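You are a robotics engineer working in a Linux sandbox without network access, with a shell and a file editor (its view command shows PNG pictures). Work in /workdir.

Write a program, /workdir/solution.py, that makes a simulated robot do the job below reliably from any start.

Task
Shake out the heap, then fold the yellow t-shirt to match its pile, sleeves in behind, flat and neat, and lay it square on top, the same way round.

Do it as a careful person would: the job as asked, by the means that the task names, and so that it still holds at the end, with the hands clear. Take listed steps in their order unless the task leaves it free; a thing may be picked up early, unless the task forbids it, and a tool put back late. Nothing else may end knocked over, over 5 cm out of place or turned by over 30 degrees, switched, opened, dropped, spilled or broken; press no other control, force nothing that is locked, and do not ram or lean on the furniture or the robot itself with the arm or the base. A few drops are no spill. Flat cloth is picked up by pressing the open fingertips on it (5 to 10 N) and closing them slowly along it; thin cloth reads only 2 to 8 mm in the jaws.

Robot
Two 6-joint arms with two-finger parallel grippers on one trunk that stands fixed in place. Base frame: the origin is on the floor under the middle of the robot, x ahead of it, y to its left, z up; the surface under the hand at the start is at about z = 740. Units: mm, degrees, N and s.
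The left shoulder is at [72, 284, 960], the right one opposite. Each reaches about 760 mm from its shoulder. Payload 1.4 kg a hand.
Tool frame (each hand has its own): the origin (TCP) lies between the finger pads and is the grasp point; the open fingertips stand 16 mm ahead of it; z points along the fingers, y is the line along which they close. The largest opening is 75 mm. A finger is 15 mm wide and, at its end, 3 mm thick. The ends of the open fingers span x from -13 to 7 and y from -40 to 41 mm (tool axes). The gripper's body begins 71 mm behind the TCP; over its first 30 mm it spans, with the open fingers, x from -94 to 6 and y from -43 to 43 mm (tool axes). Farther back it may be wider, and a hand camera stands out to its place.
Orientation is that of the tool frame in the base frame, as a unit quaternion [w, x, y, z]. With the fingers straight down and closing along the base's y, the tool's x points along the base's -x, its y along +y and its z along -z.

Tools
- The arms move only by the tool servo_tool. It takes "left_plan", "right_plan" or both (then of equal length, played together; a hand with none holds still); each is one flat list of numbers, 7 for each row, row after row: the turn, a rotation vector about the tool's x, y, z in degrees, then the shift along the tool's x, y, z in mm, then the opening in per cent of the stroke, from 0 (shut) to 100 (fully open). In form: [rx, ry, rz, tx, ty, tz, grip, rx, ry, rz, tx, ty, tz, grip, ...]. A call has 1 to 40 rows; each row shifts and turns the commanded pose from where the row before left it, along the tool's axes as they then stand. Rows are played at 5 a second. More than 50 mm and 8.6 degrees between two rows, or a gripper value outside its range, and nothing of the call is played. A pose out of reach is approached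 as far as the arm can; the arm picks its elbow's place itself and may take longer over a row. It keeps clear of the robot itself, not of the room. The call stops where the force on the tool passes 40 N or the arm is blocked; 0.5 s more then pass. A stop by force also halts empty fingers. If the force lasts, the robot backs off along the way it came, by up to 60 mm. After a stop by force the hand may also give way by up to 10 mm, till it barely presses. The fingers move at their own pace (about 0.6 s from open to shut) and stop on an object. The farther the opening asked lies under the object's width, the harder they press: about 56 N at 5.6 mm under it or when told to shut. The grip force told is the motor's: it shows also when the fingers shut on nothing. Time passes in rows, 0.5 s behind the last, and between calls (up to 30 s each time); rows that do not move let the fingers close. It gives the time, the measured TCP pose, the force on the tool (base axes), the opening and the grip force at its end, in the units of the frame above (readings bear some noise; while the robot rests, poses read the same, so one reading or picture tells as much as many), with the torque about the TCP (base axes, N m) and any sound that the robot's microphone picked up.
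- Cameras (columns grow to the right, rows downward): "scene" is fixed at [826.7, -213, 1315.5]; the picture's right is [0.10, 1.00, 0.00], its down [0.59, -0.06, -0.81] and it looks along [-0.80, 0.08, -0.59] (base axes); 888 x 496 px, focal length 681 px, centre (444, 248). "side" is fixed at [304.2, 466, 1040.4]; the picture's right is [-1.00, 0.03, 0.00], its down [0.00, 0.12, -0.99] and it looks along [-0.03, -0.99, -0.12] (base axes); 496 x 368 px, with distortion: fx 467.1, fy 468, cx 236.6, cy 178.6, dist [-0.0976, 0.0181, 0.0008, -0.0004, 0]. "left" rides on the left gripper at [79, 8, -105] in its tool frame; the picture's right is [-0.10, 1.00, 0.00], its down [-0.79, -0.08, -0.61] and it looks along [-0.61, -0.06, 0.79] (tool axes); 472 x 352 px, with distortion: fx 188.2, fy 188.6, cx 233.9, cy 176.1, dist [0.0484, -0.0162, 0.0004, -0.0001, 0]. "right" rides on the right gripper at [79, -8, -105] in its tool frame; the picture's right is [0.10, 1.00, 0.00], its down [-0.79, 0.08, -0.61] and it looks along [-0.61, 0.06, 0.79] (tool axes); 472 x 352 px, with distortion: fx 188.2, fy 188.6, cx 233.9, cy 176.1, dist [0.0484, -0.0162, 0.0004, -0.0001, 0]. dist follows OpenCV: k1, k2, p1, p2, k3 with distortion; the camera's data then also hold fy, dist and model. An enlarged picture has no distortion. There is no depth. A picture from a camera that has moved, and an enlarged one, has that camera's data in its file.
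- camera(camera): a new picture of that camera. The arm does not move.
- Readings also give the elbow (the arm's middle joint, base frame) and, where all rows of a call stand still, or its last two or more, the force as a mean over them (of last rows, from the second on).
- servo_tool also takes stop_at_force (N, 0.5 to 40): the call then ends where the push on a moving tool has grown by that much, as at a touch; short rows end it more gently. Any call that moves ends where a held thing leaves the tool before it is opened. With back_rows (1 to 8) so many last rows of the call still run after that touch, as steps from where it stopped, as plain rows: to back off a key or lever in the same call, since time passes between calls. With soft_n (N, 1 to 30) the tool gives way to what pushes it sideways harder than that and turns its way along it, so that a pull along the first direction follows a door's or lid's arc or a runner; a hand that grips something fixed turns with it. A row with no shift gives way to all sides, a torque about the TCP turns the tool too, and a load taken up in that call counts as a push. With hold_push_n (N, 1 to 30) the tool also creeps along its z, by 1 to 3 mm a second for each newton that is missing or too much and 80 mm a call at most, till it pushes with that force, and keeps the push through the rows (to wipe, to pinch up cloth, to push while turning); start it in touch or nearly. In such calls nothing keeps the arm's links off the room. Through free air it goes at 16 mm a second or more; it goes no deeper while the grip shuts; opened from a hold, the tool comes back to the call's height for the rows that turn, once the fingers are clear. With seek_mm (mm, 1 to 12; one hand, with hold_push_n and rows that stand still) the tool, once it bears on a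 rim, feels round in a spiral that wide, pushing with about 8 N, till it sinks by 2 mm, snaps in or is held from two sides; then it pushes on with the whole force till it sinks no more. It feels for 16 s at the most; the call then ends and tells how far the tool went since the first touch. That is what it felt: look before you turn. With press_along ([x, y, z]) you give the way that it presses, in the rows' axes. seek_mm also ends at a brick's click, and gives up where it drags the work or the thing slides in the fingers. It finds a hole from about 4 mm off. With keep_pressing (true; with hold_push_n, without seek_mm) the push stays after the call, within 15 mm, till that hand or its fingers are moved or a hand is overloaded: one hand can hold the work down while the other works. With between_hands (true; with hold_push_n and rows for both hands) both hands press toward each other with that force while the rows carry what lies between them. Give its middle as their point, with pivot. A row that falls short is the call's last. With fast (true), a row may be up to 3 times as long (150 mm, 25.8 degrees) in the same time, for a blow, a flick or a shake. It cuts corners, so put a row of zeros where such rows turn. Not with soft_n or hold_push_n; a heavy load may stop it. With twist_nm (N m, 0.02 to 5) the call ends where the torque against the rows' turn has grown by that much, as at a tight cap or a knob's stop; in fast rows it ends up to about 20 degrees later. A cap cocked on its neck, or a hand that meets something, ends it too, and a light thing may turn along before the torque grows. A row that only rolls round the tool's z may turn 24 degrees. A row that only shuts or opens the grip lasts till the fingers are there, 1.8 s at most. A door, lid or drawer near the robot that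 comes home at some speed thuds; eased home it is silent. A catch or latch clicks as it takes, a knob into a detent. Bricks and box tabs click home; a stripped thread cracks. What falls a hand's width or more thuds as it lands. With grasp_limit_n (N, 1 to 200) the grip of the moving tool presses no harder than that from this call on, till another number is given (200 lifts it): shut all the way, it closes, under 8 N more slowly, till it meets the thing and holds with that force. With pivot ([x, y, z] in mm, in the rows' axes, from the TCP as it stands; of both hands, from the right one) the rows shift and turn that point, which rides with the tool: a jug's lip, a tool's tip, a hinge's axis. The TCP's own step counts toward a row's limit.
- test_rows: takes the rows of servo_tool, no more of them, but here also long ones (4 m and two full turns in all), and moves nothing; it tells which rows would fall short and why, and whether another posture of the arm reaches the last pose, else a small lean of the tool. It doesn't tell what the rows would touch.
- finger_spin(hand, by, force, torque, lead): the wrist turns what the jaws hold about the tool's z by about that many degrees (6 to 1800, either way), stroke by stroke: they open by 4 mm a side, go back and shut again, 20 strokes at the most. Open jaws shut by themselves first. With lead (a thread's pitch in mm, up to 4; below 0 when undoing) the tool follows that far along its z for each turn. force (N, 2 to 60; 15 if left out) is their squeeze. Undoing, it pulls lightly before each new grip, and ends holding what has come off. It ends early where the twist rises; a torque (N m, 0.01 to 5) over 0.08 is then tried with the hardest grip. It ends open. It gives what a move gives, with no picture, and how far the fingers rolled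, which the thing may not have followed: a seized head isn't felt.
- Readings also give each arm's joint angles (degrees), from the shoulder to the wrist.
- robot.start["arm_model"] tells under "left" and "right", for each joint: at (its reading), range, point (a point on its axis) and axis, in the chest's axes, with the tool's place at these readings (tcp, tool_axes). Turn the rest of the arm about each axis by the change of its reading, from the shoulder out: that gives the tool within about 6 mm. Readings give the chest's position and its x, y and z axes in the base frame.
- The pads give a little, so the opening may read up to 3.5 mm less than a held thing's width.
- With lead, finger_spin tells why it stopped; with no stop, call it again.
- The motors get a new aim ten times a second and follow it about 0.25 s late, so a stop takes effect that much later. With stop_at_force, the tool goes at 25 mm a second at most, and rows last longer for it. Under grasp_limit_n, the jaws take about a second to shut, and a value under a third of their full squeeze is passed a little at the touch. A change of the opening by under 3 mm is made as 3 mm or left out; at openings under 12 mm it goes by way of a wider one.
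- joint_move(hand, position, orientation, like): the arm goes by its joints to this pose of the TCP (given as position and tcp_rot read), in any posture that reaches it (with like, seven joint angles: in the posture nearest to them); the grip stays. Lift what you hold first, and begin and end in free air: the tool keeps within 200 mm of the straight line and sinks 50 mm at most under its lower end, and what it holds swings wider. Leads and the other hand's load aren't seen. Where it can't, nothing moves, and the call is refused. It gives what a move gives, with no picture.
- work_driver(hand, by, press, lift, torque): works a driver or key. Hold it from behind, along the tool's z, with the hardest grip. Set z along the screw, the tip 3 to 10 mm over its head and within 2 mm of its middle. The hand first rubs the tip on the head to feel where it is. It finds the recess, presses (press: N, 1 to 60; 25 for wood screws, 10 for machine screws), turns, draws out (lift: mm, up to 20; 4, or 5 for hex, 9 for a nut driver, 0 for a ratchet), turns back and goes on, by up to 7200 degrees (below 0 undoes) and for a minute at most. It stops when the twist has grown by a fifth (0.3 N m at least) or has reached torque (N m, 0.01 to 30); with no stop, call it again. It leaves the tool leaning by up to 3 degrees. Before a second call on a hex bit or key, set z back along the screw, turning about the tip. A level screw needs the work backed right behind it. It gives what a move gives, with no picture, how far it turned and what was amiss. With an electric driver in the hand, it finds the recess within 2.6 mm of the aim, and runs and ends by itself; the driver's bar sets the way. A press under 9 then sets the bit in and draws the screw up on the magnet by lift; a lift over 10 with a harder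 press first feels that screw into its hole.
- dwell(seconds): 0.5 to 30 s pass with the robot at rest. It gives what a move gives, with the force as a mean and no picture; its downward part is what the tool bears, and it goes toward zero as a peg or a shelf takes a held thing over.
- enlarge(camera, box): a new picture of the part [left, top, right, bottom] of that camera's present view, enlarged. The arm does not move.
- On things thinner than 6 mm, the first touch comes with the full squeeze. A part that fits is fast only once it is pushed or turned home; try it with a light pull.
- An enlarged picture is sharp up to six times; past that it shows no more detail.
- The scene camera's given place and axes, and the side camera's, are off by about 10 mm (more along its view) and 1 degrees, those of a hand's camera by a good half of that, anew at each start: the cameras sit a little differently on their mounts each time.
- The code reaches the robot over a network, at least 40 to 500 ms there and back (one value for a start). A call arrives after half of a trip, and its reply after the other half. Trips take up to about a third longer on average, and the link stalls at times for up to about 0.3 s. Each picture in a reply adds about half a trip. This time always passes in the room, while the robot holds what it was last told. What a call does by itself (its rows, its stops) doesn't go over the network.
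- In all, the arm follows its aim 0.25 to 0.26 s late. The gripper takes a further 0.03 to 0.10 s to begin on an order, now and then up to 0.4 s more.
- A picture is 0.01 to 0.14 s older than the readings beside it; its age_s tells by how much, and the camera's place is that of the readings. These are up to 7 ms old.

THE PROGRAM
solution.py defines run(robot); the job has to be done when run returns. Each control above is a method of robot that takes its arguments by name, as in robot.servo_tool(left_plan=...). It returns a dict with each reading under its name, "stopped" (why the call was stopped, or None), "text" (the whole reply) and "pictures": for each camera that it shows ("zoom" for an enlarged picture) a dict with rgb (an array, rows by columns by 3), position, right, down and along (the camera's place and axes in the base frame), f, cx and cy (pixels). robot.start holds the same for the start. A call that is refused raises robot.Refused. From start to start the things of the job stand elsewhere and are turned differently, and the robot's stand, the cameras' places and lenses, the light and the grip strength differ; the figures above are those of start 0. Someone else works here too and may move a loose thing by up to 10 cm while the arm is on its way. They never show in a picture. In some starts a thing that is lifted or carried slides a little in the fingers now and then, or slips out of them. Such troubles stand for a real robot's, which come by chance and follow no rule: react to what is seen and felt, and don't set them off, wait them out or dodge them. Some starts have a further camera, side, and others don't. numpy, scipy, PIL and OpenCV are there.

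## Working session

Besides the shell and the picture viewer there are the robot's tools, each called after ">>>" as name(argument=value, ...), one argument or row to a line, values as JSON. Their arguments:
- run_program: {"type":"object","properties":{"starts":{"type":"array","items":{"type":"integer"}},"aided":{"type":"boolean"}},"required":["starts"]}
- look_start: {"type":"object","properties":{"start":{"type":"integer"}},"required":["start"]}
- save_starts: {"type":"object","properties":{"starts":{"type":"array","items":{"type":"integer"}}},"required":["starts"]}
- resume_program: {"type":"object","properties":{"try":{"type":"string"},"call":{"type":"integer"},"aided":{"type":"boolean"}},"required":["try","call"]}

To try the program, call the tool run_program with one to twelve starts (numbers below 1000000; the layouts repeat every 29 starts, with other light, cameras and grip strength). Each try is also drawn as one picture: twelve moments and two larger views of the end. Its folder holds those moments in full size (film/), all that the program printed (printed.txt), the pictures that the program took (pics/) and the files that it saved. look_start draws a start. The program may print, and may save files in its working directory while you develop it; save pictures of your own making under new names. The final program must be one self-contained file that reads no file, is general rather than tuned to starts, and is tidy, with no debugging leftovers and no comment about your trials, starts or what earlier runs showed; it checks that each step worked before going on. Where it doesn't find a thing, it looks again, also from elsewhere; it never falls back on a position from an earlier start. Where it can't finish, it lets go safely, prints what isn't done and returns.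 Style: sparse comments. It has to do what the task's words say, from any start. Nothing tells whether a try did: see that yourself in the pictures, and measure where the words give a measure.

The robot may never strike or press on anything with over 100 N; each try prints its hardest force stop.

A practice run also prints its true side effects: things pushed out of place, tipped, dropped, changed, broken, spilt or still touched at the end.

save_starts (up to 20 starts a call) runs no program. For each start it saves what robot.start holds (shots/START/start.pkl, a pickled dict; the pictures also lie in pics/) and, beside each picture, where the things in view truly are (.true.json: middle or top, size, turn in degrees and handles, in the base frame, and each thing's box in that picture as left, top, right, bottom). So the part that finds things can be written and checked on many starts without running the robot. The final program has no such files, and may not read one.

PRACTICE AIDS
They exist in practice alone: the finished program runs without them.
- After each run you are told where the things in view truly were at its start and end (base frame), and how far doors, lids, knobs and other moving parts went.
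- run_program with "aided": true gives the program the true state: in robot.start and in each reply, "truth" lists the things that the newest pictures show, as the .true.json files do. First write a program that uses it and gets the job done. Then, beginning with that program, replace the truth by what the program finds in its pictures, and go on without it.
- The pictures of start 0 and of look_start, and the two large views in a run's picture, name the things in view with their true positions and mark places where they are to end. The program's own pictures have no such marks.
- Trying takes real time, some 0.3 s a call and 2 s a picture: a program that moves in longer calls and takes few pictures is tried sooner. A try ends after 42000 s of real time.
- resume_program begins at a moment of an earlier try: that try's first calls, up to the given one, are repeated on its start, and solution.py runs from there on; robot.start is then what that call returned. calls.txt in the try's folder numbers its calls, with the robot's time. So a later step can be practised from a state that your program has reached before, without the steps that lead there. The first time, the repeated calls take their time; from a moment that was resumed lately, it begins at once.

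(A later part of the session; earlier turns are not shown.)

>>> run_program(
  starts=[0,6,7,9,10,21,1,2,3,5,4,8],
  aided=true,
)

```text
start 0: the program crashed; ended at 74 s after 53 calls; force stops 0; side effects: none; picture: runs/054_start0/film.png
truly, at the start (base frame, mm): yellow t-shirt middle [401.0, -243.0, 773.0], its own corners (two of the hem, then the upper outer ends) [[326.0, -189.0, 750.0], [365.0, -263.0, 741.0], [410.0, -346.0, 745.0], [432.0, -153.0, 741.0]], the middle of its top edge [488.0, -274.0, 745.0], 21% lying open; steel pot middle [198.0, -467.0, 768.0], turned 135.0 degrees; brass sieve middle [136.0, -508.0, 764.0], turned 135.0 degrees; splash ring middle [98.0, -567.0, 747.0], turned 135.0 degrees; washer lid middle [19.0, -589.0, 750.0], turned 135.0 degrees; wooden caddy middle [251.0, -675.0, 756.0], turned -135.0 degrees
truly, at the end (base frame, mm): yellow t-shirt middle [401.0, -243.0, 773.0], its own corners (two of the hem, then the upper outer ends) [[326.0, -189.0, 750.0], [365.0, -263.0, 741.0], [410.0, -346.0, 745.0], [432.0, -153.0, 741.0]], the middle of its top edge [488.0, -274.0, 745.0], 21% lying open; door middle [475.0, 546.0, 999.0], turned to 0.0 degrees (shut 0.0, open 100.0); door lever middle [679.0, 342.0, 1021.0], turned to -0.0 degrees (shut 0.0, open 40.0); steel pot middle [198.0, -467.0, 768.0], turned 135.0 degrees; folded yellow t-shirt middle [786.0, -120.0, 770.0], turned -136.0 degrees; folded yellow t-shirt middle [785.0, -112.0, 750.0], turned -138.0 degrees
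truly, parts that move: door turns from 0 (shut) to 100 (open) degrees: 0 at the start, 0 to 0 on the way, 0 at the end; door lever turns from 0 (shut) to 40 (open) degrees: -0 at the start, -0 to -0 on the way, -0 at the end
Traceback (most recent call last):
  File "solution.py", line 1541, in run
    g.stack(g.fold())
            ~~~~~~^^
  File "solution.py", line 1315, in fold
    shape = self.flatten()
  File "solution.py", line 1222, in flatten
    self.look_at_shirt()
    ~~~~~~~~~~~~~~~~~~^^
  File "solution.py", line 1084, in look_at_shirt
    return self.note("checkpoint")
           ~~~~~~~~~^^^^^^^^^^^^^^
  File "solution.py", line 1517, in note
    checkpoint(g)
    ~~~~~~~~~~^^^
  File "solution.py", line 1468, in checkpoint
    open("c%03d.pkl" % g.robot.n, "wb").write(zlib.compress(pickle.dumps(data)))
                                                            ~~~~~~~~~~~~^^^^^^
_pickle.PicklingError: Can't pickle <class '<run_path>.View'>: import of module '<run_path>' failed

start 6: the program crashed; ended at 90 s after 53 calls; force stops 0; side effects: none; picture: runs/054_start6/film.png
truly, at the start (base frame, mm): yellow t-shirt middle [436.0, -279.0, 773.0], its own corners (two of the hem, then the upper outer ends) [[361.0, -224.0, 750.0], [400.0, -298.0, 741.0], [445.0, -381.0, 745.0], [468.0, -188.0, 741.0]], the middle of its top edge [524.0, -309.0, 745.0], 21% lying open; steel pot middle [233.0, -502.0, 768.0], turned 135.0 degrees; brass sieve middle [171.0, -543.0, 764.0], turned 135.0 degrees; splash ring middle [133.0, -602.0, 747.0], turned 135.0 degrees
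truly, at the end (base frame, mm): yellow t-shirt middle [436.0, -279.0, 773.0], its own corners (two of the hem, then the upper outer ends) [[361.0, -224.0, 750.0], [400.0, -298.0, 741.0], [445.0, -381.0, 745.0], [468.0, -188.0, 741.0]], the middle of its top edge [524.0, -309.0, 745.0], 21% lying open; door middle [511.0, 511.0, 999.0], turned to 0.0 degrees (shut 0.0, open 100.0); folded yellow t-shirt middle [765.0, -179.0, 770.0], turned -149.0 degrees; door lever middle [715.0, 306.0, 1021.0], turned to -0.0 degrees (shut 0.0, open 40.0); folded yellow t-shirt middle [764.0, -169.0, 750.0], turned -152.0 degrees; steel pot middle [233.0, -502.0, 768.0], turned 135.0 degrees
truly, parts that move: door turns from 0 (shut) to 100 (open) degrees: 0 at the start, 0 to 0 on the way, 0 at the end; door lever turns from 0 (shut) to 40 (open) degrees: -0 at the start, -0 to -0 on the way, -0 at the end
Traceback (most recent call last):
  File "solution.py", line 1541, in run
    g.stack(g.fold())
            ~~~~~~^^
  File "solution.py", line 1315, in fold
    shape = self.flatten()
  File "solution.py", line 1222, in flatten
    self.look_at_shirt()
    ~~~~~~~~~~~~~~~~~~^^
  File "solution.py", line 1084, in look_at_shirt
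    return self.note("checkpoint")
           ~~~~~~~~~^^^^^^^^^^^^^^
  File "solution.py", line 1517, in note
    checkpoint(g)
    ~~~~~~~~~~^^^
  File "solution.py", line 1468, in checkpoint
    open("c%03d.pkl" % g.robot.n, "wb").write(zlib.compress(pickle.dumps(data)))
                                                            ~~~~~~~~~~~~^^^^^^
_pickle.PicklingError: Can't pickle <class '<run_path>.View'>: import of module '<run_path>' failed

start 7: the program crashed; ended at 68 s after 53 calls; force stops 0; side effects: none; picture: runs/054_start7/film.png
truly, at the start (base frame, mm): yellow t-shirt middle [401.0, -243.0, 773.0], its own corners (two of the hem, then the upper outer ends) [[326.0, -189.0, 750.0], [365.0, -263.0, 741.0], [410.0, -346.0, 745.0], [432.0, -153.0, 741.0]], the middle of its top edge [488.0, -274.0, 745.0], 21% lying open; steel pot middle [198.0, -467.0, 768.0], turned 135.0 degrees; brass sieve middle [136.0, -508.0, 764.0], turned 135.0 degrees; splash ring middle [98.0, -567.0, 747.0], turned 135.0 degrees; washer lid middle [19.0, -589.0, 750.0], turned 135.0 degrees
truly, at the end (base frame, mm): yellow t-shirt middle [401.0, -243.0, 773.0], its own corners (two of the hem, then the upper outer ends) [[326.0, -189.0, 750.0], [365.0, -263.0, 741.0], [410.0, -346.0, 745.0], [432.0, -153.0, 741.0]], the middle of its top edge [488.0, -274.0, 745.0], 21% lying open; door middle [475.0, 546.0, 999.0], turned to 0.0 degrees (shut 0.0, open 100.0); door lever middle [679.0, 342.0, 1021.0], turned to -0.0 degrees (shut 0.0, open 40.0); steel pot middle [198.0, -467.0, 768.0], turned 135.0 degrees; folded yellow t-shirt middle [784.0, -112.0, 770.0], turned -161.0 degrees
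truly, parts that move: door turns from 0 (shut) to 100 (open) degrees: 0 at the start, 0 to 0 on the way, 0 at the end; door lever turns from 0 (shut) to 40 (open) degrees: -0 at the start, -0 to -0 on the way, -0 at the end
Traceback (most recent call last):
  File "solution.py", line 1541, in run
    g.stack(g.fold())
            ~~~~~~^^
  File "solution.py", line 1315, in fold
    shape = self.flatten()
  File "solution.py", line 1222, in flatten
    self.look_at_shirt()
    ~~~~~~~~~~~~~~~~~~^^
  File "solution.py", line 1084, in look_at_shirt
    return self.note("checkpoint")
           ~~~~~~~~~^^^^^^^^^^^^^^
  File "solution.py", line 1517, in note
    checkpoint(g)
    ~~~~~~~~~~^^^
  File "solution.py", line 1468, in checkpoint
    open("c%03d.pkl" % g.robot.n, "wb").write(zlib.compress(pickle.dumps(data)))
                                                            ~~~~~~~~~~~~^^^^^^
_pickle.PicklingError: Can't pickle <class '<run_path>.View'>: import of module '<run_path>' failed

start 9: the program crashed; ended at 85 s after 53 calls; force stops 0; side effects: none; picture: runs/054_start9/film.png
truly, at the start (base frame, mm): yellow t-shirt middle [401.0, -243.0, 773.0], its own corners (two of the hem, then the upper outer ends) [[326.0, -189.0, 750.0], [365.0, -263.0, 741.0], [410.0, -346.0, 745.0], [432.0, -153.0, 741.0]], the middle of its top edge [488.0, -274.0, 745.0], 21% lying open; steel pot middle [198.0, -467.0, 768.0], turned 135.0 degrees; brass sieve middle [136.0, -508.0, 764.0], turned 135.0 degrees; splash ring middle [98.0, -567.0, 747.0], turned 135.0 degrees; washer lid middle [19.0, -589.0, 750.0], turned 135.0 degrees
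truly, at the end (base frame, mm): yellow t-shirt middle [401.0, -243.0, 773.0], its own corners (two of the hem, then the upper outer ends) [[326.0, -189.0, 750.0], [365.0, -263.0, 741.0], [410.0, -346.0, 745.0], [432.0, -153.0, 741.0]], the middle of its top edge [488.0, -274.0, 745.0], 21% lying open; door middle [475.0, 546.0, 999.0], turned to 0.0 degrees (shut 0.0, open 100.0); door lever middle [679.0, 342.0, 1021.0], turned to -0.0 degrees (shut 0.0, open 40.0); steel pot middle [198.0, -467.0, 768.0], turned 135.0 degrees; folded yellow t-shirt middle [788.0, -116.0, 770.0], turned -164.0 degrees
truly, parts that move: door turns from 0 (shut) to 100 (open) degrees: 0 at the start, 0 to 0 on the way, 0 at the end; door lever turns from 0 (shut) to 40 (open) degrees: -0 at the start, -0 to -0 on the way, -0 at the end
Traceback (most recent call last):
  File "solution.py", line 1541, in run
    g.stack(g.fold())
            ~~~~~~^^
  File "solution.py", line 1315, in fold
    shape = self.flatten()
  File "solution.py", line 1222, in flatten
    self.look_at_shirt()
    ~~~~~~~~~~~~~~~~~~^^
  File "solution.py", line 1084, in look_at_shirt
    return self.note("checkpoint")
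           ~~~~~~~~~^^^^^^^^^^^^^^
  File "solution.py", line 1517, in note
    checkpoint(g)
    ~~~~~~~~~~^^^
  File "solution.py", line 1468, in checkpoint
    open("c%03d.pkl" % g.robot.n, "wb").write(zlib.compress(pickle.dumps(data)))
                                                            ~~~~~~~~~~~~^^^^^^
_pickle.PicklingError: Can't pickle <class '<run_path>.View'>: import of module '<run_path>' failed

start 10: the program crashed; ended at 92 s after 61 calls; force stops 0; side effects: none; picture: runs/054_start10/film.png
truly, at the start (base frame, mm): yellow t-shirt middle [401.0, -314.0, 773.0], its own corners (two of the hem, then the upper outer ends) [[326.0, -260.0, 750.0], [365.0, -333.0, 741.0], [410.0, -416.0, 745.0], [432.0, -223.0, 741.0]], the middle of its top edge [488.0, -345.0, 745.0], 21% lying open; steel pot middle [198.0, -537.0, 768.0], turned 135.0 degrees
truly, at the end (base frame, mm): yellow t-shirt middle [401.0, -314.0, 773.0], its own corners (two of the hem, then the upper outer ends) [[326.0, -260.0, 750.0], [365.0, -333.0, 741.0], [410.0, -416.0, 745.0], [432.0, -223.0, 741.0]], the middle of its top edge [488.0, -345.0, 745.0], 21% lying open; door middle [475.0, 475.0, 999.0], turned to 0.0 degrees (shut 0.0, open 100.0); door lever middle [679.0, 271.0, 1021.0], turned to -0.0 degrees (shut 0.0, open 40.0); folded yellow t-shirt middle [726.0, -112.0, 770.0], turned -132.0 degrees; folded yellow t-shirt middle [725.0, -105.0, 750.0], turned -134.0 degrees
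truly, parts that move: door turns from 0 (shut) to 100 (open) degrees: 0 at the start, 0 to 0 on the way, 0 at the end; door lever turns from 0 (shut) to 40 (open) degrees: -0 at the start, -0 to -0 on the way, -0 at the end
Traceback (most recent call last):
  File "solution.py", line 1541, in run
    g.stack(g.fold())
            ~~~~~~^^
  File "solution.py", line 1315, in fold
    shape = self.flatten()
  File "solution.py", line 1222, in flatten
    self.look_at_shirt()
    ~~~~~~~~~~~~~~~~~~^^
  File "solution.py", line 1084, in look_at_shirt
    return self.note("checkpoint")
           ~~~~~~~~~^^^^^^^^^^^^^^
  File "solution.py", line 1517, in note
    checkpoint(g)
    ~~~~~~~~~~^^^
  File "solution.py", line 1468, in checkpoint
    open("c%03d.pkl" % g.robot.n, "wb").write(zlib.compress(pickle.dumps(data)))
                                                            ~~~~~~~~~~~~^^^^^^
_pickle.PicklingError: Can't pickle <class '<run_path>.View'>: import of module '<run_path>' failed

start 21: the program crashed; ended at 83 s after 61 calls; force stops 0; side effects: tee pile was pushed out of place; picture: runs/054_start21/film.png
truly, at the start (base frame, mm): yellow t-shirt middle [365.0, -349.0, 773.0], its own corners (two of the hem, then the upper outer ends) [[290.0, -295.0, 750.0], [330.0, -369.0, 741.0], [375.0, -452.0, 745.0], [397.0, -259.0, 741.0]], the middle of its top edge [453.0, -380.0, 745.0], 21% lying open; door middle [440.0, 440.0, 999.0], turned to 0.0 degrees (shut 0.0, open 100.0); steel pot middle [163.0, -573.0, 768.0], turned 135.0 degrees; door lever middle [644.0, 236.0, 1021.0], turned to -0.0 degrees (shut 0.0, open 40.0); brass sieve middle [100.0, -614.0, 764.0], turned 135.0 degrees
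truly, at the end (base frame, mm): yellow t-shirt middle [365.0, -349.0, 773.0], its own corners (two of the hem, then the upper outer ends) [[290.0, -295.0, 750.0], [330.0, -369.0, 741.0], [375.0, -452.0, 745.0], [397.0, -259.0, 741.0]], the middle of its top edge [453.0, -380.0, 745.0], 21% lying open; door middle [440.0, 440.0, 999.0], turned to 0.0 degrees (shut 0.0, open 100.0); door lever middle [644.0, 236.0, 1021.0], turned to -0.0 degrees (shut 0.0, open 40.0); steel pot middle [163.0, -573.0, 768.0], turned 135.0 degrees
truly, parts that move: door turns from 0 (shut) to 100 (open) degrees: 0 at the start, 0 to 0 on the way, 0 at the end; door lever turns from 0 (shut) to 40 (open) degrees: -0 at the start, -0 to -0 on the way, -0 at the end
Traceback (most recent call last):
  File "solution.py", line 1541, in run
    g.stack(g.fold())
            ~~~~~~^^
  File "solution.py", line 1315, in fold
    shape = self.flatten()
  File "solution.py", line 1222, in flatten
    self.look_at_shirt()
    ~~~~~~~~~~~~~~~~~~^^
  File "solution.py", line 1084, in look_at_shirt
    return self.note("checkpoint")
           ~~~~~~~~~^^^^^^^^^^^^^^
  File "solution.py", line 1517, in note
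    checkpoint(g)
    ~~~~~~~~~~^^^
  File "solution.py", line 1468, in checkpoint
    open("c%03d.pkl" % g.robot.n, "wb").write(zlib.compress(pickle.dumps(data)))
                                                            ~~~~~~~~~~~~^^^^^^
_pickle.PicklingError: Can't pickle <class '<run_path>.View'>: import of module '<run_path>' failed

start 1: the program crashed; ended at 87 s after 53 calls; force stops 0; side effects: none; picture: runs/054_start1/film.png
truly, at the start (base frame, mm): yellow t-shirt middle [434.0, -209.0, 773.0], its own corners (two of the hem, then the upper outer ends) [[509.0, -264.0, 750.0], [469.0, -190.0, 741.0], [424.0, -107.0, 745.0], [402.0, -300.0, 741.0]], the middle of its top edge [346.0, -178.0, 745.0], 21% lying open; steel pot middle [233.0, -431.0, 768.0], turned 135.0 degrees; brass sieve middle [171.0, -472.0, 764.0], turned 135.0 degrees; splash ring middle [133.0, -532.0, 747.0], turned 135.0 degrees; wooden caddy middle [286.0, -640.0, 756.0], turned -135.0 degrees; washer lid middle [54.0, -554.0, 750.0], turned 135.0 degrees
truly, at the end (base frame, mm): yellow t-shirt middle [434.0, -209.0, 773.0], its own corners (two of the hem, then the upper outer ends) [[509.0, -264.0, 750.0], [469.0, -190.0, 741.0], [424.0, -107.0, 745.0], [402.0, -300.0, 741.0]], the middle of its top edge [346.0, -178.0, 745.0], 21% lying open; folded yellow t-shirt middle [780.0, -96.0, 770.0], turned -141.0 degrees; folded yellow t-shirt middle [779.0, -88.0, 750.0], turned -143.0 degrees; door middle [511.0, 581.0, 999.0], turned to 0.0 degrees (shut 0.0, open 100.0); door lever middle [715.0, 377.0, 1021.0], turned to -0.0 degrees (shut 0.0, open 40.0); steel pot middle [233.0, -431.0, 768.0], turned 135.0 degrees
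truly, parts that move: door turns from 0 (shut) to 100 (open) degrees: 0 at the start, 0 to 0 on the way, 0 at the end; door lever turns from 0 (shut) to 40 (open) degrees: -0 at the start, -0 to -0 on the way, -0 at the end
Traceback (most recent call last):
  File "solution.py", line 1541, in run
    g.stack(g.fold())
            ~~~~~~^^
  File "solution.py", line 1315, in fold
    shape = self.flatten()
  File "solution.py", line 1222, in flatten
    self.look_at_shirt()
    ~~~~~~~~~~~~~~~~~~^^
  File "solution.py", line 1084, in look_at_shirt
    return self.note("checkpoint")
           ~~~~~~~~~^^^^^^^^^^^^^^
  File "solution.py", line 1517, in note
    checkpoint(g)
    ~~~~~~~~~~^^^
  File "solution.py", line 1468, in checkpoint
    open("c%03d.pkl" % g.robot.n, "wb").write(zlib.compress(pickle.dumps(data)))
                                                            ~~~~~~~~~~~~^^^^^^
_pickle.PicklingError: Can't pickle <class '<run_path>.View'>: import of module '<run_path>' failed

start 2: the program crashed; ended at 90 s after 61 calls; force stops 0; side effects: tee pile was pushed out of place; picture: runs/054_start2/film.png
truly, at the start (base frame, mm): yellow t-shirt middle [398.0, -315.0, 773.0], its own corners (two of the hem, then the upper outer ends) [[473.0, -370.0, 750.0], [434.0, -296.0, 741.0], [389.0, -213.0, 745.0], [367.0, -406.0, 741.0]], the middle of its top edge [311.0, -285.0, 745.0], 21% lying open; steel pot middle [198.0, -537.0, 768.0], turned 135.0 degrees; brass sieve middle [136.0, -578.0, 764.0], turned 135.0 degrees; splash ring middle [98.0, -638.0, 747.0], turned 135.0 degrees; wooden caddy middle [251.0, -746.0, 756.0], turned -135.0 degrees; washer lid middle [19.0, -660.0, 750.0], turned 135.0 degrees
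truly, at the end (base frame, mm): yellow t-shirt middle [398.0, -315.0, 773.0], its own corners (two of the hem, then the upper outer ends) [[473.0, -370.0, 750.0], [434.0, -296.0, 741.0], [389.0, -213.0, 745.0], [367.0, -406.0, 741.0]], the middle of its top edge [311.0, -285.0, 745.0], 21% lying open; door middle [475.0, 475.0, 999.0], turned to 0.0 degrees (shut 0.0, open 100.0); steel pot middle [198.0, -537.0, 768.0], turned 135.0 degrees; folded yellow t-shirt middle [763.0, -123.0, 770.0], turned -132.0 degrees
truly, parts that move: door turns from 0 (shut) to 100 (open) degrees: 0 at the start, 0 to 0 on the way, 0 at the end; door lever turns from 0 (shut) to 40 (open) degrees: -0 at the start, -0 to -0 on the way, -0 at the end
Traceback (most recent call last):
  File "solution.py", line 1541, in run
    g.stack(g.fold())
            ~~~~~~^^
  File "solution.py", line 1315, in fold
    shape = self.flatten()
  File "solution.py", line 1222, in flatten
    self.look_at_shirt()
    ~~~~~~~~~~~~~~~~~~^^
  File "solution.py", line 1084, in look_at_shirt
    return self.note("checkpoint")
           ~~~~~~~~~^^^^^^^^^^^^^^
  File "solution.py", line 1517, in note
    checkpoint(g)
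    ~~~~~~~~~~^^^
  File "solution.py", line 1468, in checkpoint
    open("c%03d.pkl" % g.robot.n, "wb").write(zlib.compress(pickle.dumps(data)))
                                                            ~~~~~~~~~~~~^^^^^^
_pickle.PicklingError: Can't pickle <class '<run_path>.View'>: import of module '<run_path>' failed

start 3: the program crashed; ended at 70 s after 53 calls; force stops 0; side effects: none; picture: runs/054_start3/film.png
truly, at the start (base frame, mm): yellow t-shirt middle [398.0, -245.0, 773.0], its own corners (two of the hem, then the upper outer ends) [[473.0, -299.0, 750.0], [434.0, -225.0, 741.0], [389.0, -142.0, 745.0], [367.0, -335.0, 741.0]], the middle of its top edge [311.0, -214.0, 745.0], 21% lying open; steel pot middle [198.0, -467.0, 768.0], turned 135.0 degrees; door middle [475.0, 546.0, 999.0], turned to 0.0 degrees (shut 0.0, open 100.0); brass sieve middle [136.0, -508.0, 764.0], turned 135.0 degrees; door lever middle [679.0, 342.0, 1021.0], turned to -0.0 degrees (shut 0.0, open 40.0); splash ring middle [98.0, -567.0, 747.0], turned 135.0 degrees; washer lid middle [19.0, -589.0, 750.0], turned 135.0 degrees; wooden caddy middle [251.0, -675.0, 756.0], turned -135.0 degrees
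truly, at the end (base frame, mm): yellow t-shirt middle [398.0, -245.0, 773.0], its own corners (two of the hem, then the upper outer ends) [[473.0, -299.0, 750.0], [434.0, -225.0, 741.0], [389.0, -142.0, 745.0], [367.0, -335.0, 741.0]], the middle of its top edge [311.0, -214.0, 745.0], 21% lying open; door lever middle [679.0, 342.0, 1021.0], turned to -0.0 degrees (shut 0.0, open 40.0); door middle [475.0, 546.0, 999.0], turned to 0.0 degrees (shut 0.0, open 100.0); steel pot middle [198.0, -467.0, 768.0], turned 135.0 degrees; folded yellow t-shirt middle [746.0, -26.0, 770.0], turned -132.0 degrees
truly, parts that move: door turns from 0 (shut) to 100 (open) degrees: 0 at the start, 0 to 0 on the way, 0 at the end; door lever turns from 0 (shut) to 40 (open) degrees: -0 at the start, -0 to -0 on the way, -0 at the end
Traceback (most recent call last):
  File "solution.py", line 1541, in run
    g.stack(g.fold())
            ~~~~~~^^
  File "solution.py", line 1315, in fold
    shape = self.flatten()
  File "solution.py", line 1222, in flatten
    self.look_at_shirt()
    ~~~~~~~~~~~~~~~~~~^^
  File "solution.py", line 1084, in look_at_shirt
    return self.note("checkpoint")
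           ~~~~~~~~~^^^^^^^^^^^^^^
  File "solution.py", line 1517, in note
    checkpoint(g)
    ~~~~~~~~~~^^^
  File "solution.py", line 1468, in checkpoint
    open("c%03d.pkl" % g.robot.n, "wb").write(zlib.compress(pickle.dumps(data)))
                                                            ~~~~~~~~~~~~^^^^^^
_pickle.PicklingError: Can't pickle <class '<run_path>.View'>: import of module '<run_path>' failed

start 5: the program crashed; ended at 80 s after 53 calls; force stops 0; side effects: none; picture: runs/054_start5/film.png
truly, at the start (base frame, mm): yellow t-shirt middle [434.0, -351.0, 773.0], its own corners (two of the hem, then the upper outer ends) [[509.0, -405.0, 750.0], [469.0, -331.0, 741.0], [424.0, -248.0, 745.0], [402.0, -441.0, 741.0]], the middle of its top edge [346.0, -320.0, 745.0], 21% lying open; door middle [511.0, 440.0, 999.0], turned to 0.0 degrees (shut 0.0, open 100.0); steel pot middle [233.0, -573.0, 768.0], turned 135.0 degrees; brass sieve middle [171.0, -614.0, 764.0], turned 135.0 degrees; splash ring middle [133.0, -673.0, 747.0], turned 135.0 degrees; door lever middle [715.0, 236.0, 1021.0], turned to -0.0 degrees (shut 0.0, open 40.0); washer lid middle [54.0, -695.0, 750.0], turned 135.0 degrees
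truly, at the end (base frame, mm): yellow t-shirt middle [434.0, -351.0, 773.0], its own corners (two of the hem, then the upper outer ends) [[509.0, -405.0, 750.0], [469.0, -331.0, 741.0], [424.0, -248.0, 745.0], [402.0, -441.0, 741.0]], the middle of its top edge [346.0, -320.0, 745.0], 21% lying open; door middle [511.0, 440.0, 999.0], turned to 0.0 degrees (shut 0.0, open 100.0); door lever middle [715.0, 236.0, 1021.0], turned to -0.0 degrees (shut 0.0, open 40.0); steel pot middle [233.0, -573.0, 768.0], turned 135.0 degrees; folded yellow t-shirt middle [749.0, -105.0, 770.0], turned -134.0 degrees
truly, parts that move: door turns from 0 (shut) to 100 (open) degrees: 0 at the start, 0 to 0 on the way, 0 at the end; door lever turns from 0 (shut) to 40 (open) degrees: -0 at the start, -0 to -0 on the way, -0 at the end
Traceback (most recent call last):
  File "solution.py", line 1541, in run
    g.stack(g.fold())
            ~~~~~~^^
  File "solution.py", line 1315, in fold
    shape = self.flatten()
  File "solution.py", line 1222, in flatten
    self.look_at_shirt()
    ~~~~~~~~~~~~~~~~~~^^
  File "solution.py", line 1084, in look_at_shirt
    return self.note("checkpoint")
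           ~~~~~~~~~^^^^^^^^^^^^^^
  File "solution.py", line 1517, in note
    checkpoint(g)
    ~~~~~~~~~~^^^
  File "solution.py", line 1468, in checkpoint
    open("c%03d.pkl" % g.robot.n, "wb").write(zlib.compress(pickle.dumps(data)))
                                                            ~~~~~~~~~~~~^^^^^^
_pickle.PicklingError: Can't pickle <class '<run_path>.View'>: import of module '<run_path>' failed

start 4: the program crashed; ended at 79 s after 53 calls; force stops 0; side effects: none; picture: runs/054_start4/film.png
truly, at the start (base frame, mm): yellow t-shirt middle [398.0, -245.0, 773.0], its own corners (two of the hem, then the upper outer ends) [[473.0, -299.0, 750.0], [434.0, -225.0, 741.0], [389.0, -142.0, 745.0], [367.0, -335.0, 741.0]], the middle of its top edge [311.0, -214.0, 745.0], 21% lying open; steel pot middle [198.0, -467.0, 768.0], turned 135.0 degrees; brass sieve middle [136.0, -508.0, 764.0], turned 135.0 degrees; splash ring middle [98.0, -567.0, 747.0], turned 135.0 degrees; washer lid middle [19.0, -589.0, 750.0], turned 135.0 degrees; wooden caddy middle [251.0, -675.0, 756.0], turned -135.0 degrees
truly, at the end (base frame, mm): yellow t-shirt middle [398.0, -245.0, 773.0], its own corners (two of the hem, then the upper outer ends) [[473.0, -299.0, 750.0], [434.0, -225.0, 741.0], [389.0, -142.0, 745.0], [367.0, -335.0, 741.0]], the middle of its top edge [311.0, -214.0, 745.0], 21% lying open; door middle [475.0, 546.0, 999.0], turned to 0.0 degrees (shut 0.0, open 100.0); door lever middle [679.0, 342.0, 1021.0], turned to -0.0 degrees (shut 0.0, open 40.0); folded yellow t-shirt middle [756.0, -78.0, 770.0], turned -102.0 degrees; steel pot middle [198.0, -467.0, 768.0], turned 135.0 degrees; folded yellow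 t-shirt middle [748.0, -73.0, 750.0], turned -105.0 degrees
truly, parts that move: door turns from 0 (shut) to 100 (open) degrees: 0 at the start, 0 to 0 on the way, 0 at the end; door lever turns from 0 (shut) to 40 (open) degrees: -0 at the start, -0 to -0 on the way, -0 at the end
Traceback (most recent call last):
  File "solution.py", line 1541, in run
    g.stack(g.fold())
            ~~~~~~^^
  File "solution.py", line 1315, in fold
    shape = self.flatten()
  File "solution.py", line 1222, in flatten
    self.look_at_shirt()
    ~~~~~~~~~~~~~~~~~~^^
  File "solution.py", line 1084, in look_at_shirt
    return self.note("checkpoint")
           ~~~~~~~~~^^^^^^^^^^^^^^
  File "solution.py", line 1517, in note
    checkpoint(g)
    ~~~~~~~~~~^^^
  File "solution.py", line 1468, in checkpoint
    open("c%03d.pkl" % g.robot.n, "wb").write(zlib.compress(pickle.dumps(data)))
                                                            ~~~~~~~~~~~~^^^^^^
_pickle.PicklingError: Can't pickle <class '<run_path>.View'>: import of module '<run_path>' failed

start 8: the program crashed; ended at 82 s after 53 calls; force stops 0; side effects: none; picture: runs/054_start8/film.png
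truly, at the start (base frame, mm): yellow t-shirt middle [434.0, -209.0, 773.0], its own corners (two of the hem, then the upper outer ends) [[509.0, -264.0, 750.0], [469.0, -190.0, 741.0], [424.0, -107.0, 745.0], [402.0, -300.0, 741.0]], the middle of its top edge [346.0, -178.0, 745.0], 21% lying open; steel pot middle [233.0, -431.0, 768.0], turned 135.0 degrees; brass sieve middle [171.0, -472.0, 764.0], turned 135.0 degrees; splash ring middle [133.0, -532.0, 747.0], turned 135.0 degrees
truly, at the end (base frame, mm): yellow t-shirt middle [434.0, -209.0, 773.0], its own corners (two of the hem, then the upper outer ends) [[509.0, -264.0, 750.0], [469.0, -190.0, 741.0], [424.0, -107.0, 745.0], [402.0, -300.0, 741.0]], the middle of its top edge [346.0, -178.0, 745.0], 21% lying open; folded yellow t-shirt middle [735.0, -16.0, 770.0], turned -123.0 degrees; folded yellow t-shirt middle [734.0, -6.0, 750.0], turned -126.0 degrees; door middle [511.0, 581.0, 999.0], turned to 0.0 degrees (shut 0.0, open 100.0); steel pot middle [233.0, -431.0, 768.0], turned 135.0 degrees; door lever middle [715.0, 377.0, 1021.0], turned to -0.0 degrees (shut 0.0, open 40.0)
truly, parts that move: door turns from 0 (shut) to 100 (open) degrees: 0 at the start, 0 to 0 on the way, 0 at the end; door lever turns from 0 (shut) to 40 (open) degrees: -0 at the start, -0 to -0 on the way, -0 at the end
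Traceback (most recent call last):
  File "solution.py", line 1541, in run
    g.stack(g.fold())
            ~~~~~~^^
  File "solution.py", line 1315, in fold
    shape = self.flatten()
  File "solution.py", line 1222, in flatten
    self.look_at_shirt()
    ~~~~~~~~~~~~~~~~~~^^
  File "solution.py", line 1084, in look_at_shirt
    return self.note("checkpoint")
           ~~~~~~~~~^^^^^^^^^^^^^^
  File "solution.py", line 1517, in note
    checkpoint(g)
    ~~~~~~~~~~^^^
  File "solution.py", line 1468, in checkpoint
    open("c%03d.pkl" % g.robot.n, "wb").write(zlib.compress(pickle.dumps(data)))
                                                            ~~~~~~~~~~~~^^^^^^
_pickle.PicklingError: Can't pickle <class '<run_path>.View'>: import of module '<run_path>' failed
```

```bash
cd /workdir/dev && cat dv.py; cat fake.py | head -30; cat all.sh
```

```text
# ================================================================ dev only
import pickle, time, base64, zlib, os
np.set_printoptions(precision=0, suppress=True, linewidth=200)
LATER = 0
LOG = open("log.txt", "w", buffering=1)
T0 = time.time()


def say(*a):
    print(*a, file=LOG)


def tab(u, v, z):
    return np.array([(u + v) / 2 ** .5, (u - v) / 2 ** .5, z])


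def uv(p):
    p = np.array(p, float)
    return np.r_[(p[0] + p[1]) / 2 ** .5, (p[0] - p[1]) / 2 ** .5, p[2:]]


STAND = {s: (0, 0) for s in range(29)}
for ss, d in [((6, 16, 26, 27), (0, 50)), ((1, 8, 28), (50, 0)), ((2, 10), (-50, 50)), ((5,), (-50, 100)), ((19, 21), (-100, 50))]:
    for s in ss:
        STAND[s] = d


class Proxy:
    def __init__(self, robot, count=0):
        self.r, self.n, self.start, self.Refused = robot, count, robot.start, robot.Refused
        self.t = robot.start["time"]
        self.truth = {}
        self.piles = None
        self.both = []
        self.take(robot.start)

    def take(self, r):
        piles = [t for t in r.get("truth", []) if "folded" in t["name"]]
        if piles:
            self.piles = max(piles, key=lambda t: t["centre"][2])
            self.both = piles
        for t in r.get("truth", []):
            self.truth[t["name"]] = t

    @property
    def shirt(self):
        return self.truth.get("yellow t-shirt")

    def __getattr__(self, name):
        f = getattr(self.r, name)

        def call(**kw):
            t0 = time.time()
            r = f(**kw)
            self.n += 1
            self.take(r)
            if "time" in r:
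                self.t = r["time"]
            for l in r.get("text", "").split("\n"):
                if "out of reach" in l or "leant" in l:
                    say("   !! call", self.n, l[:170])
            if r.get("stopped"):
                say("   !! call", self.n, name, "stopped:", r["stopped"])
            return r
        return call


def show(g, tag, *hands):
    for h in hands or ["right"]:
        say("%-8s #%d t=%.1f %s" % (tag, g.robot.n, g.robot.t, h[0]), "uv", uv(g.position(h)), "err", uv(g.reading(h)[0] - g.command[h][0]),
            "F", uv(g.force(h)), "open", g.opening(h), "st", g.target(h)[1])


def show_truth(g, tag):
    t = g.robot.shirt
    if t:
        say("==", tag, "#%d" % g.robot.n, "t=%.0f" % g.robot.t, "top", t.get("top_z"), "open", t.get("lies_open"))


def dump(g, tag, views, **more):
    pickle.dump(dict(views=[v.__dict__ for v in views], truth=g.robot.truth, pile=g.robot.piles, cal={h: c.__dict__ for h, c in g.cal.items()}, **more),
                open("v%03d_%s.pkl" % (g.robot.n, tag), "wb"))


def packed(v):
    return ("@" + type(v).__name__, v.__dict__) if isinstance(v, (Box, Shape)) else v


def unpacked(v):
    if isinstance(v, tuple) and v and isinstance(v[0], str) and v[0].startswith("@"):
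        o = object.__new__(globals()[v[0][1:]])
        o.__dict__.update(v[1])
        return o
    return v


def checkpoint(g, **more):
    state = {k: packed(v) for k, v in g.__dict__.items() if k not in ("robot", "last", "cal")}
    data = dict(n=g.robot.n, start=g.robot.number, rig=state, cal={h: c.__dict__ for h, c in g.cal.items()}, truth=g.robot.truth, piles=g.robot.piles,
                last={k: v for k, v in g.last.items() if k not in ("pictures", "arm_model")}, more={k: packed(v) for k, v in more.items()})
    if not FAKE:
        open("c%03d.pkl" % g.robot.n, "wb").write(zlib.compress(pickle.dumps(data)))


def begin(robot):
    if RESUME is None:
        p = Proxy(robot)
        p.number = which(robot)
        return Job(p), {}
    c = pickle.loads(zlib.decompress(base64.b64decode(RESUME)))
    p = Proxy(robot, c["n"])
    p.number = c["start"]
    p.truth = {**c["truth"], **p.truth}
    p.piles = p.piles or c["piles"]
    p.start = c["last"]
    g = Job(p)
    g.__dict__.update({k: unpacked(v) for k, v in c["rig"].items()})
    for h in g.cal:
        g.cal[h].__dict__.update(c["cal"][h])
    return g, {k: unpacked(v) for k, v in c["more"].items()}


def which(robot):
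    table = {0: [270.4, -22.9, 985.1, 264.1, -293.0, 982.9], 1: [272.0, -12.9, 985.1, 293.8, -356.4, 983.1], 2: [269.3, -33.0, 985.1, 318.3, -431.6, 983.5], 3: [302.5, 302.1, 981.9, 263.9, -291.6, 982.4], 4: [271.3, -16.7, 985.3, 262.5, -293.9, 982.7], 5: [305.7, 297.9, 982.8, 280.9, -393.2, 983.1], 6: [269.6, -38.9, 985.6, 261.9, -296.2, 983.0], 7: [272.3, -7.2, 985.1, 242.2, -308.6, 1024.0], 8: [271.4, 11.7, 984.9, 280.1, -277.0, 1032.7], 9: [271.4, 1.0, 985.1, 264.3, -290.9, 982.4], 10: [270.7, -20.7, 985.3, 301.9, -360.0, 983.1], 11: [302.8, 299.7, 982.5, 289.8, -335.6, 983.4], 12: [270.1, -32.7, 985.9, 332.1, -344.9, 984.2], 13: [305.6, 301.1, 982.8, 261.7, -361.6, 982.5], 14: [271.6, -1.0, 984.9, 238.6, -362.8, 982.5], 15: [269.9, -14.0, 984.9, 268.6, -288.4, 1009.7], 16: [271.8, -19.9, 985.8, 253.1, -300.3, 1007.7], 17: [271.5, -20.0, 985.6, 266.0, -383.9, 982.8], 18: [272.0, -2.7, 985.1, 249.2, -304.0, 982.5], 19: [274.4, -46.9, 985.1, 323.9, -392.4, 983.3], 20: [271.8, -31.2, 985.5, 328.2, -380.2, 983.2], 21: [305.8, 297.9, 983.9, 331.4, -370.6, 983.3], 22: [271.6, -0.5, 984.9, 245.4, -373.8, 982.6], 23: [269.1, -39.0, 985.7, 280.1, -357.4, 982.8], 24: [272.4, -19.5, 985.5, 270.3, -323.3, 982.4], 25: [305.5, 300.0, 982.4, 279.1, -435.8, 982.9], 26: [270.7, -21.7, 986.0, 247.5, -304.4, 982.6], 27: [270.0, -33.1, 985.9, 244.1, -372.9, 1005.3], 28: [273.0, -19.0, 985.2, 301.4, -407.8, 983.2]}
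    key = np.array(robot.start["left_position"] + robot.start["right_position"])
    return min(table, key=lambda s: np.linalg.norm(key - table[s]))


FAKE = os.getcwd().startswith("/tmp/fake")


def T(u, v):
    return tab(u, v, 0)[:2]


def H(du, dv):
    return heading(T(du, dv))


def note(g, tag, *what):
    if tag == "views":
        if not FAKE:
            dump(g, what[0], what[1])
        t = g.robot.shirt or {}
        say("==", what[0], "#%d t=%.0f real %.0f" % (g.robot.n, g.robot.t, time.time() - T0), "top", t.get("top_z"), "open", t.get("lies_open"),
            *[(*uv(t["centre"][:2]).round().astype(int).tolist(), round((-45 - t["yaw"]) % 360)) for t in g.robot.both if what[0] == "find"])
    elif tag == "snap":
        if not FAKE:
            g.robot.camera(camera="scene")
    elif tag == "checkpoint":
        checkpoint(g)
    elif tag == "box":
        b = what[0]
        say("    box", uv(b.middle), "theta %.0f" % ((45 - heading(b.collar)) % 360), b.size, "fill %.2f" % b.fill)
    elif what and all(isinstance(w, str) and w in BASE for w in what):
        show(g, tag, *what)
    else:
        say("   ", tag, *[np.round(w, 2) if isinstance(w, (float, np.floating)) else np.array(w) if isinstance(w, list) else w for w in what])


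Hands.note = note
# kinematic dry run of solution.py: catches coding errors and unreachable rows
import sys,pickle,os,numpy as np,importlib.util,glob,json
D='/tmp/fake'+sys.argv[1]; os.makedirs(D,exist_ok=True); os.chdir(D)
spec=importlib.util.spec_from_file_location('sol','/workdir/solution.py'); S=importlib.util.module_from_spec(spec); spec.loader.exec_module(S)
from scipy.spatial.transform import Rotation as Rot
class Refused(Exception): pass
class Fake:
    Refused=Refused
    def __init__(s,n):
        s.start=pickle.load(open('/workdir/shots/%d/start.pkl'%n,'rb'))
        th={}
        for f in glob.glob('/workdir/shots/%d/pics/*.true.json'%n):
            for t in json.load(open(f))['things']: th[t['name']+str(t['centre'])]=t
        s.start['truth']=list(th.values())
        s.t=s.start['time']; s.pose={}; s.grip={}
        for h in('left','right'):
            w,x,y,z=s.start[h+'_tcp_rot']; s.pose[h]=(np.array(s.start[h+'_position'],float),Rot.from_quat([x,y,z,w]).as_matrix()); s.grip[h]=100
        W.setup(n,s.start['truth'])
    def reply(s):
        r=dict(time=s.t,stopped=None,text='',truth=s.start['truth'])
        for h,(p,R) in s.pose.items():
            r[h+'_position']=list(p+[0,0,max(0,W.floor(p+R@S.TCP_TO_TIP)-(p+R@S.TCP_TO_TIP)[2])]); r[h+'_tcp_rot']=list(np.roll(Rot.from_matrix(R).as_quat(),1)); r[h+'_ft_force']=[0,0,max(0,756-p[2])]; r[h+'_opening']=max(3,s.grip[h]*.75)
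        if W.limit:
            a,b=[np.array(r[h+'_position'])+s.pose[h][1]@S.TCP_TO_TIP for h in S.BASE]; over=max(0,np.linalg.norm(b-a)-W.limit)/2*S.unit(b-a)
            r['left_position']=list(r['left_position']+over); r['right_position']=list(r['right_position']-over)
        return r
    def servo_tool(s,fast=False,**kw):
        for h in s.pose:
            if h+'_plan' in kw:
                rows=np.array(kw[h+'_plan']).reshape(-1,7); assert len(rows)<=40
#!/bin/bash
cd /workdir/dev; for s in ${@:-$(seq 0 28)}; do echo $s; done | xargs -P2 -I{} sh -c 'python3 fake.py {} 2>&1 | tail -2 | cut -c1-230'
```

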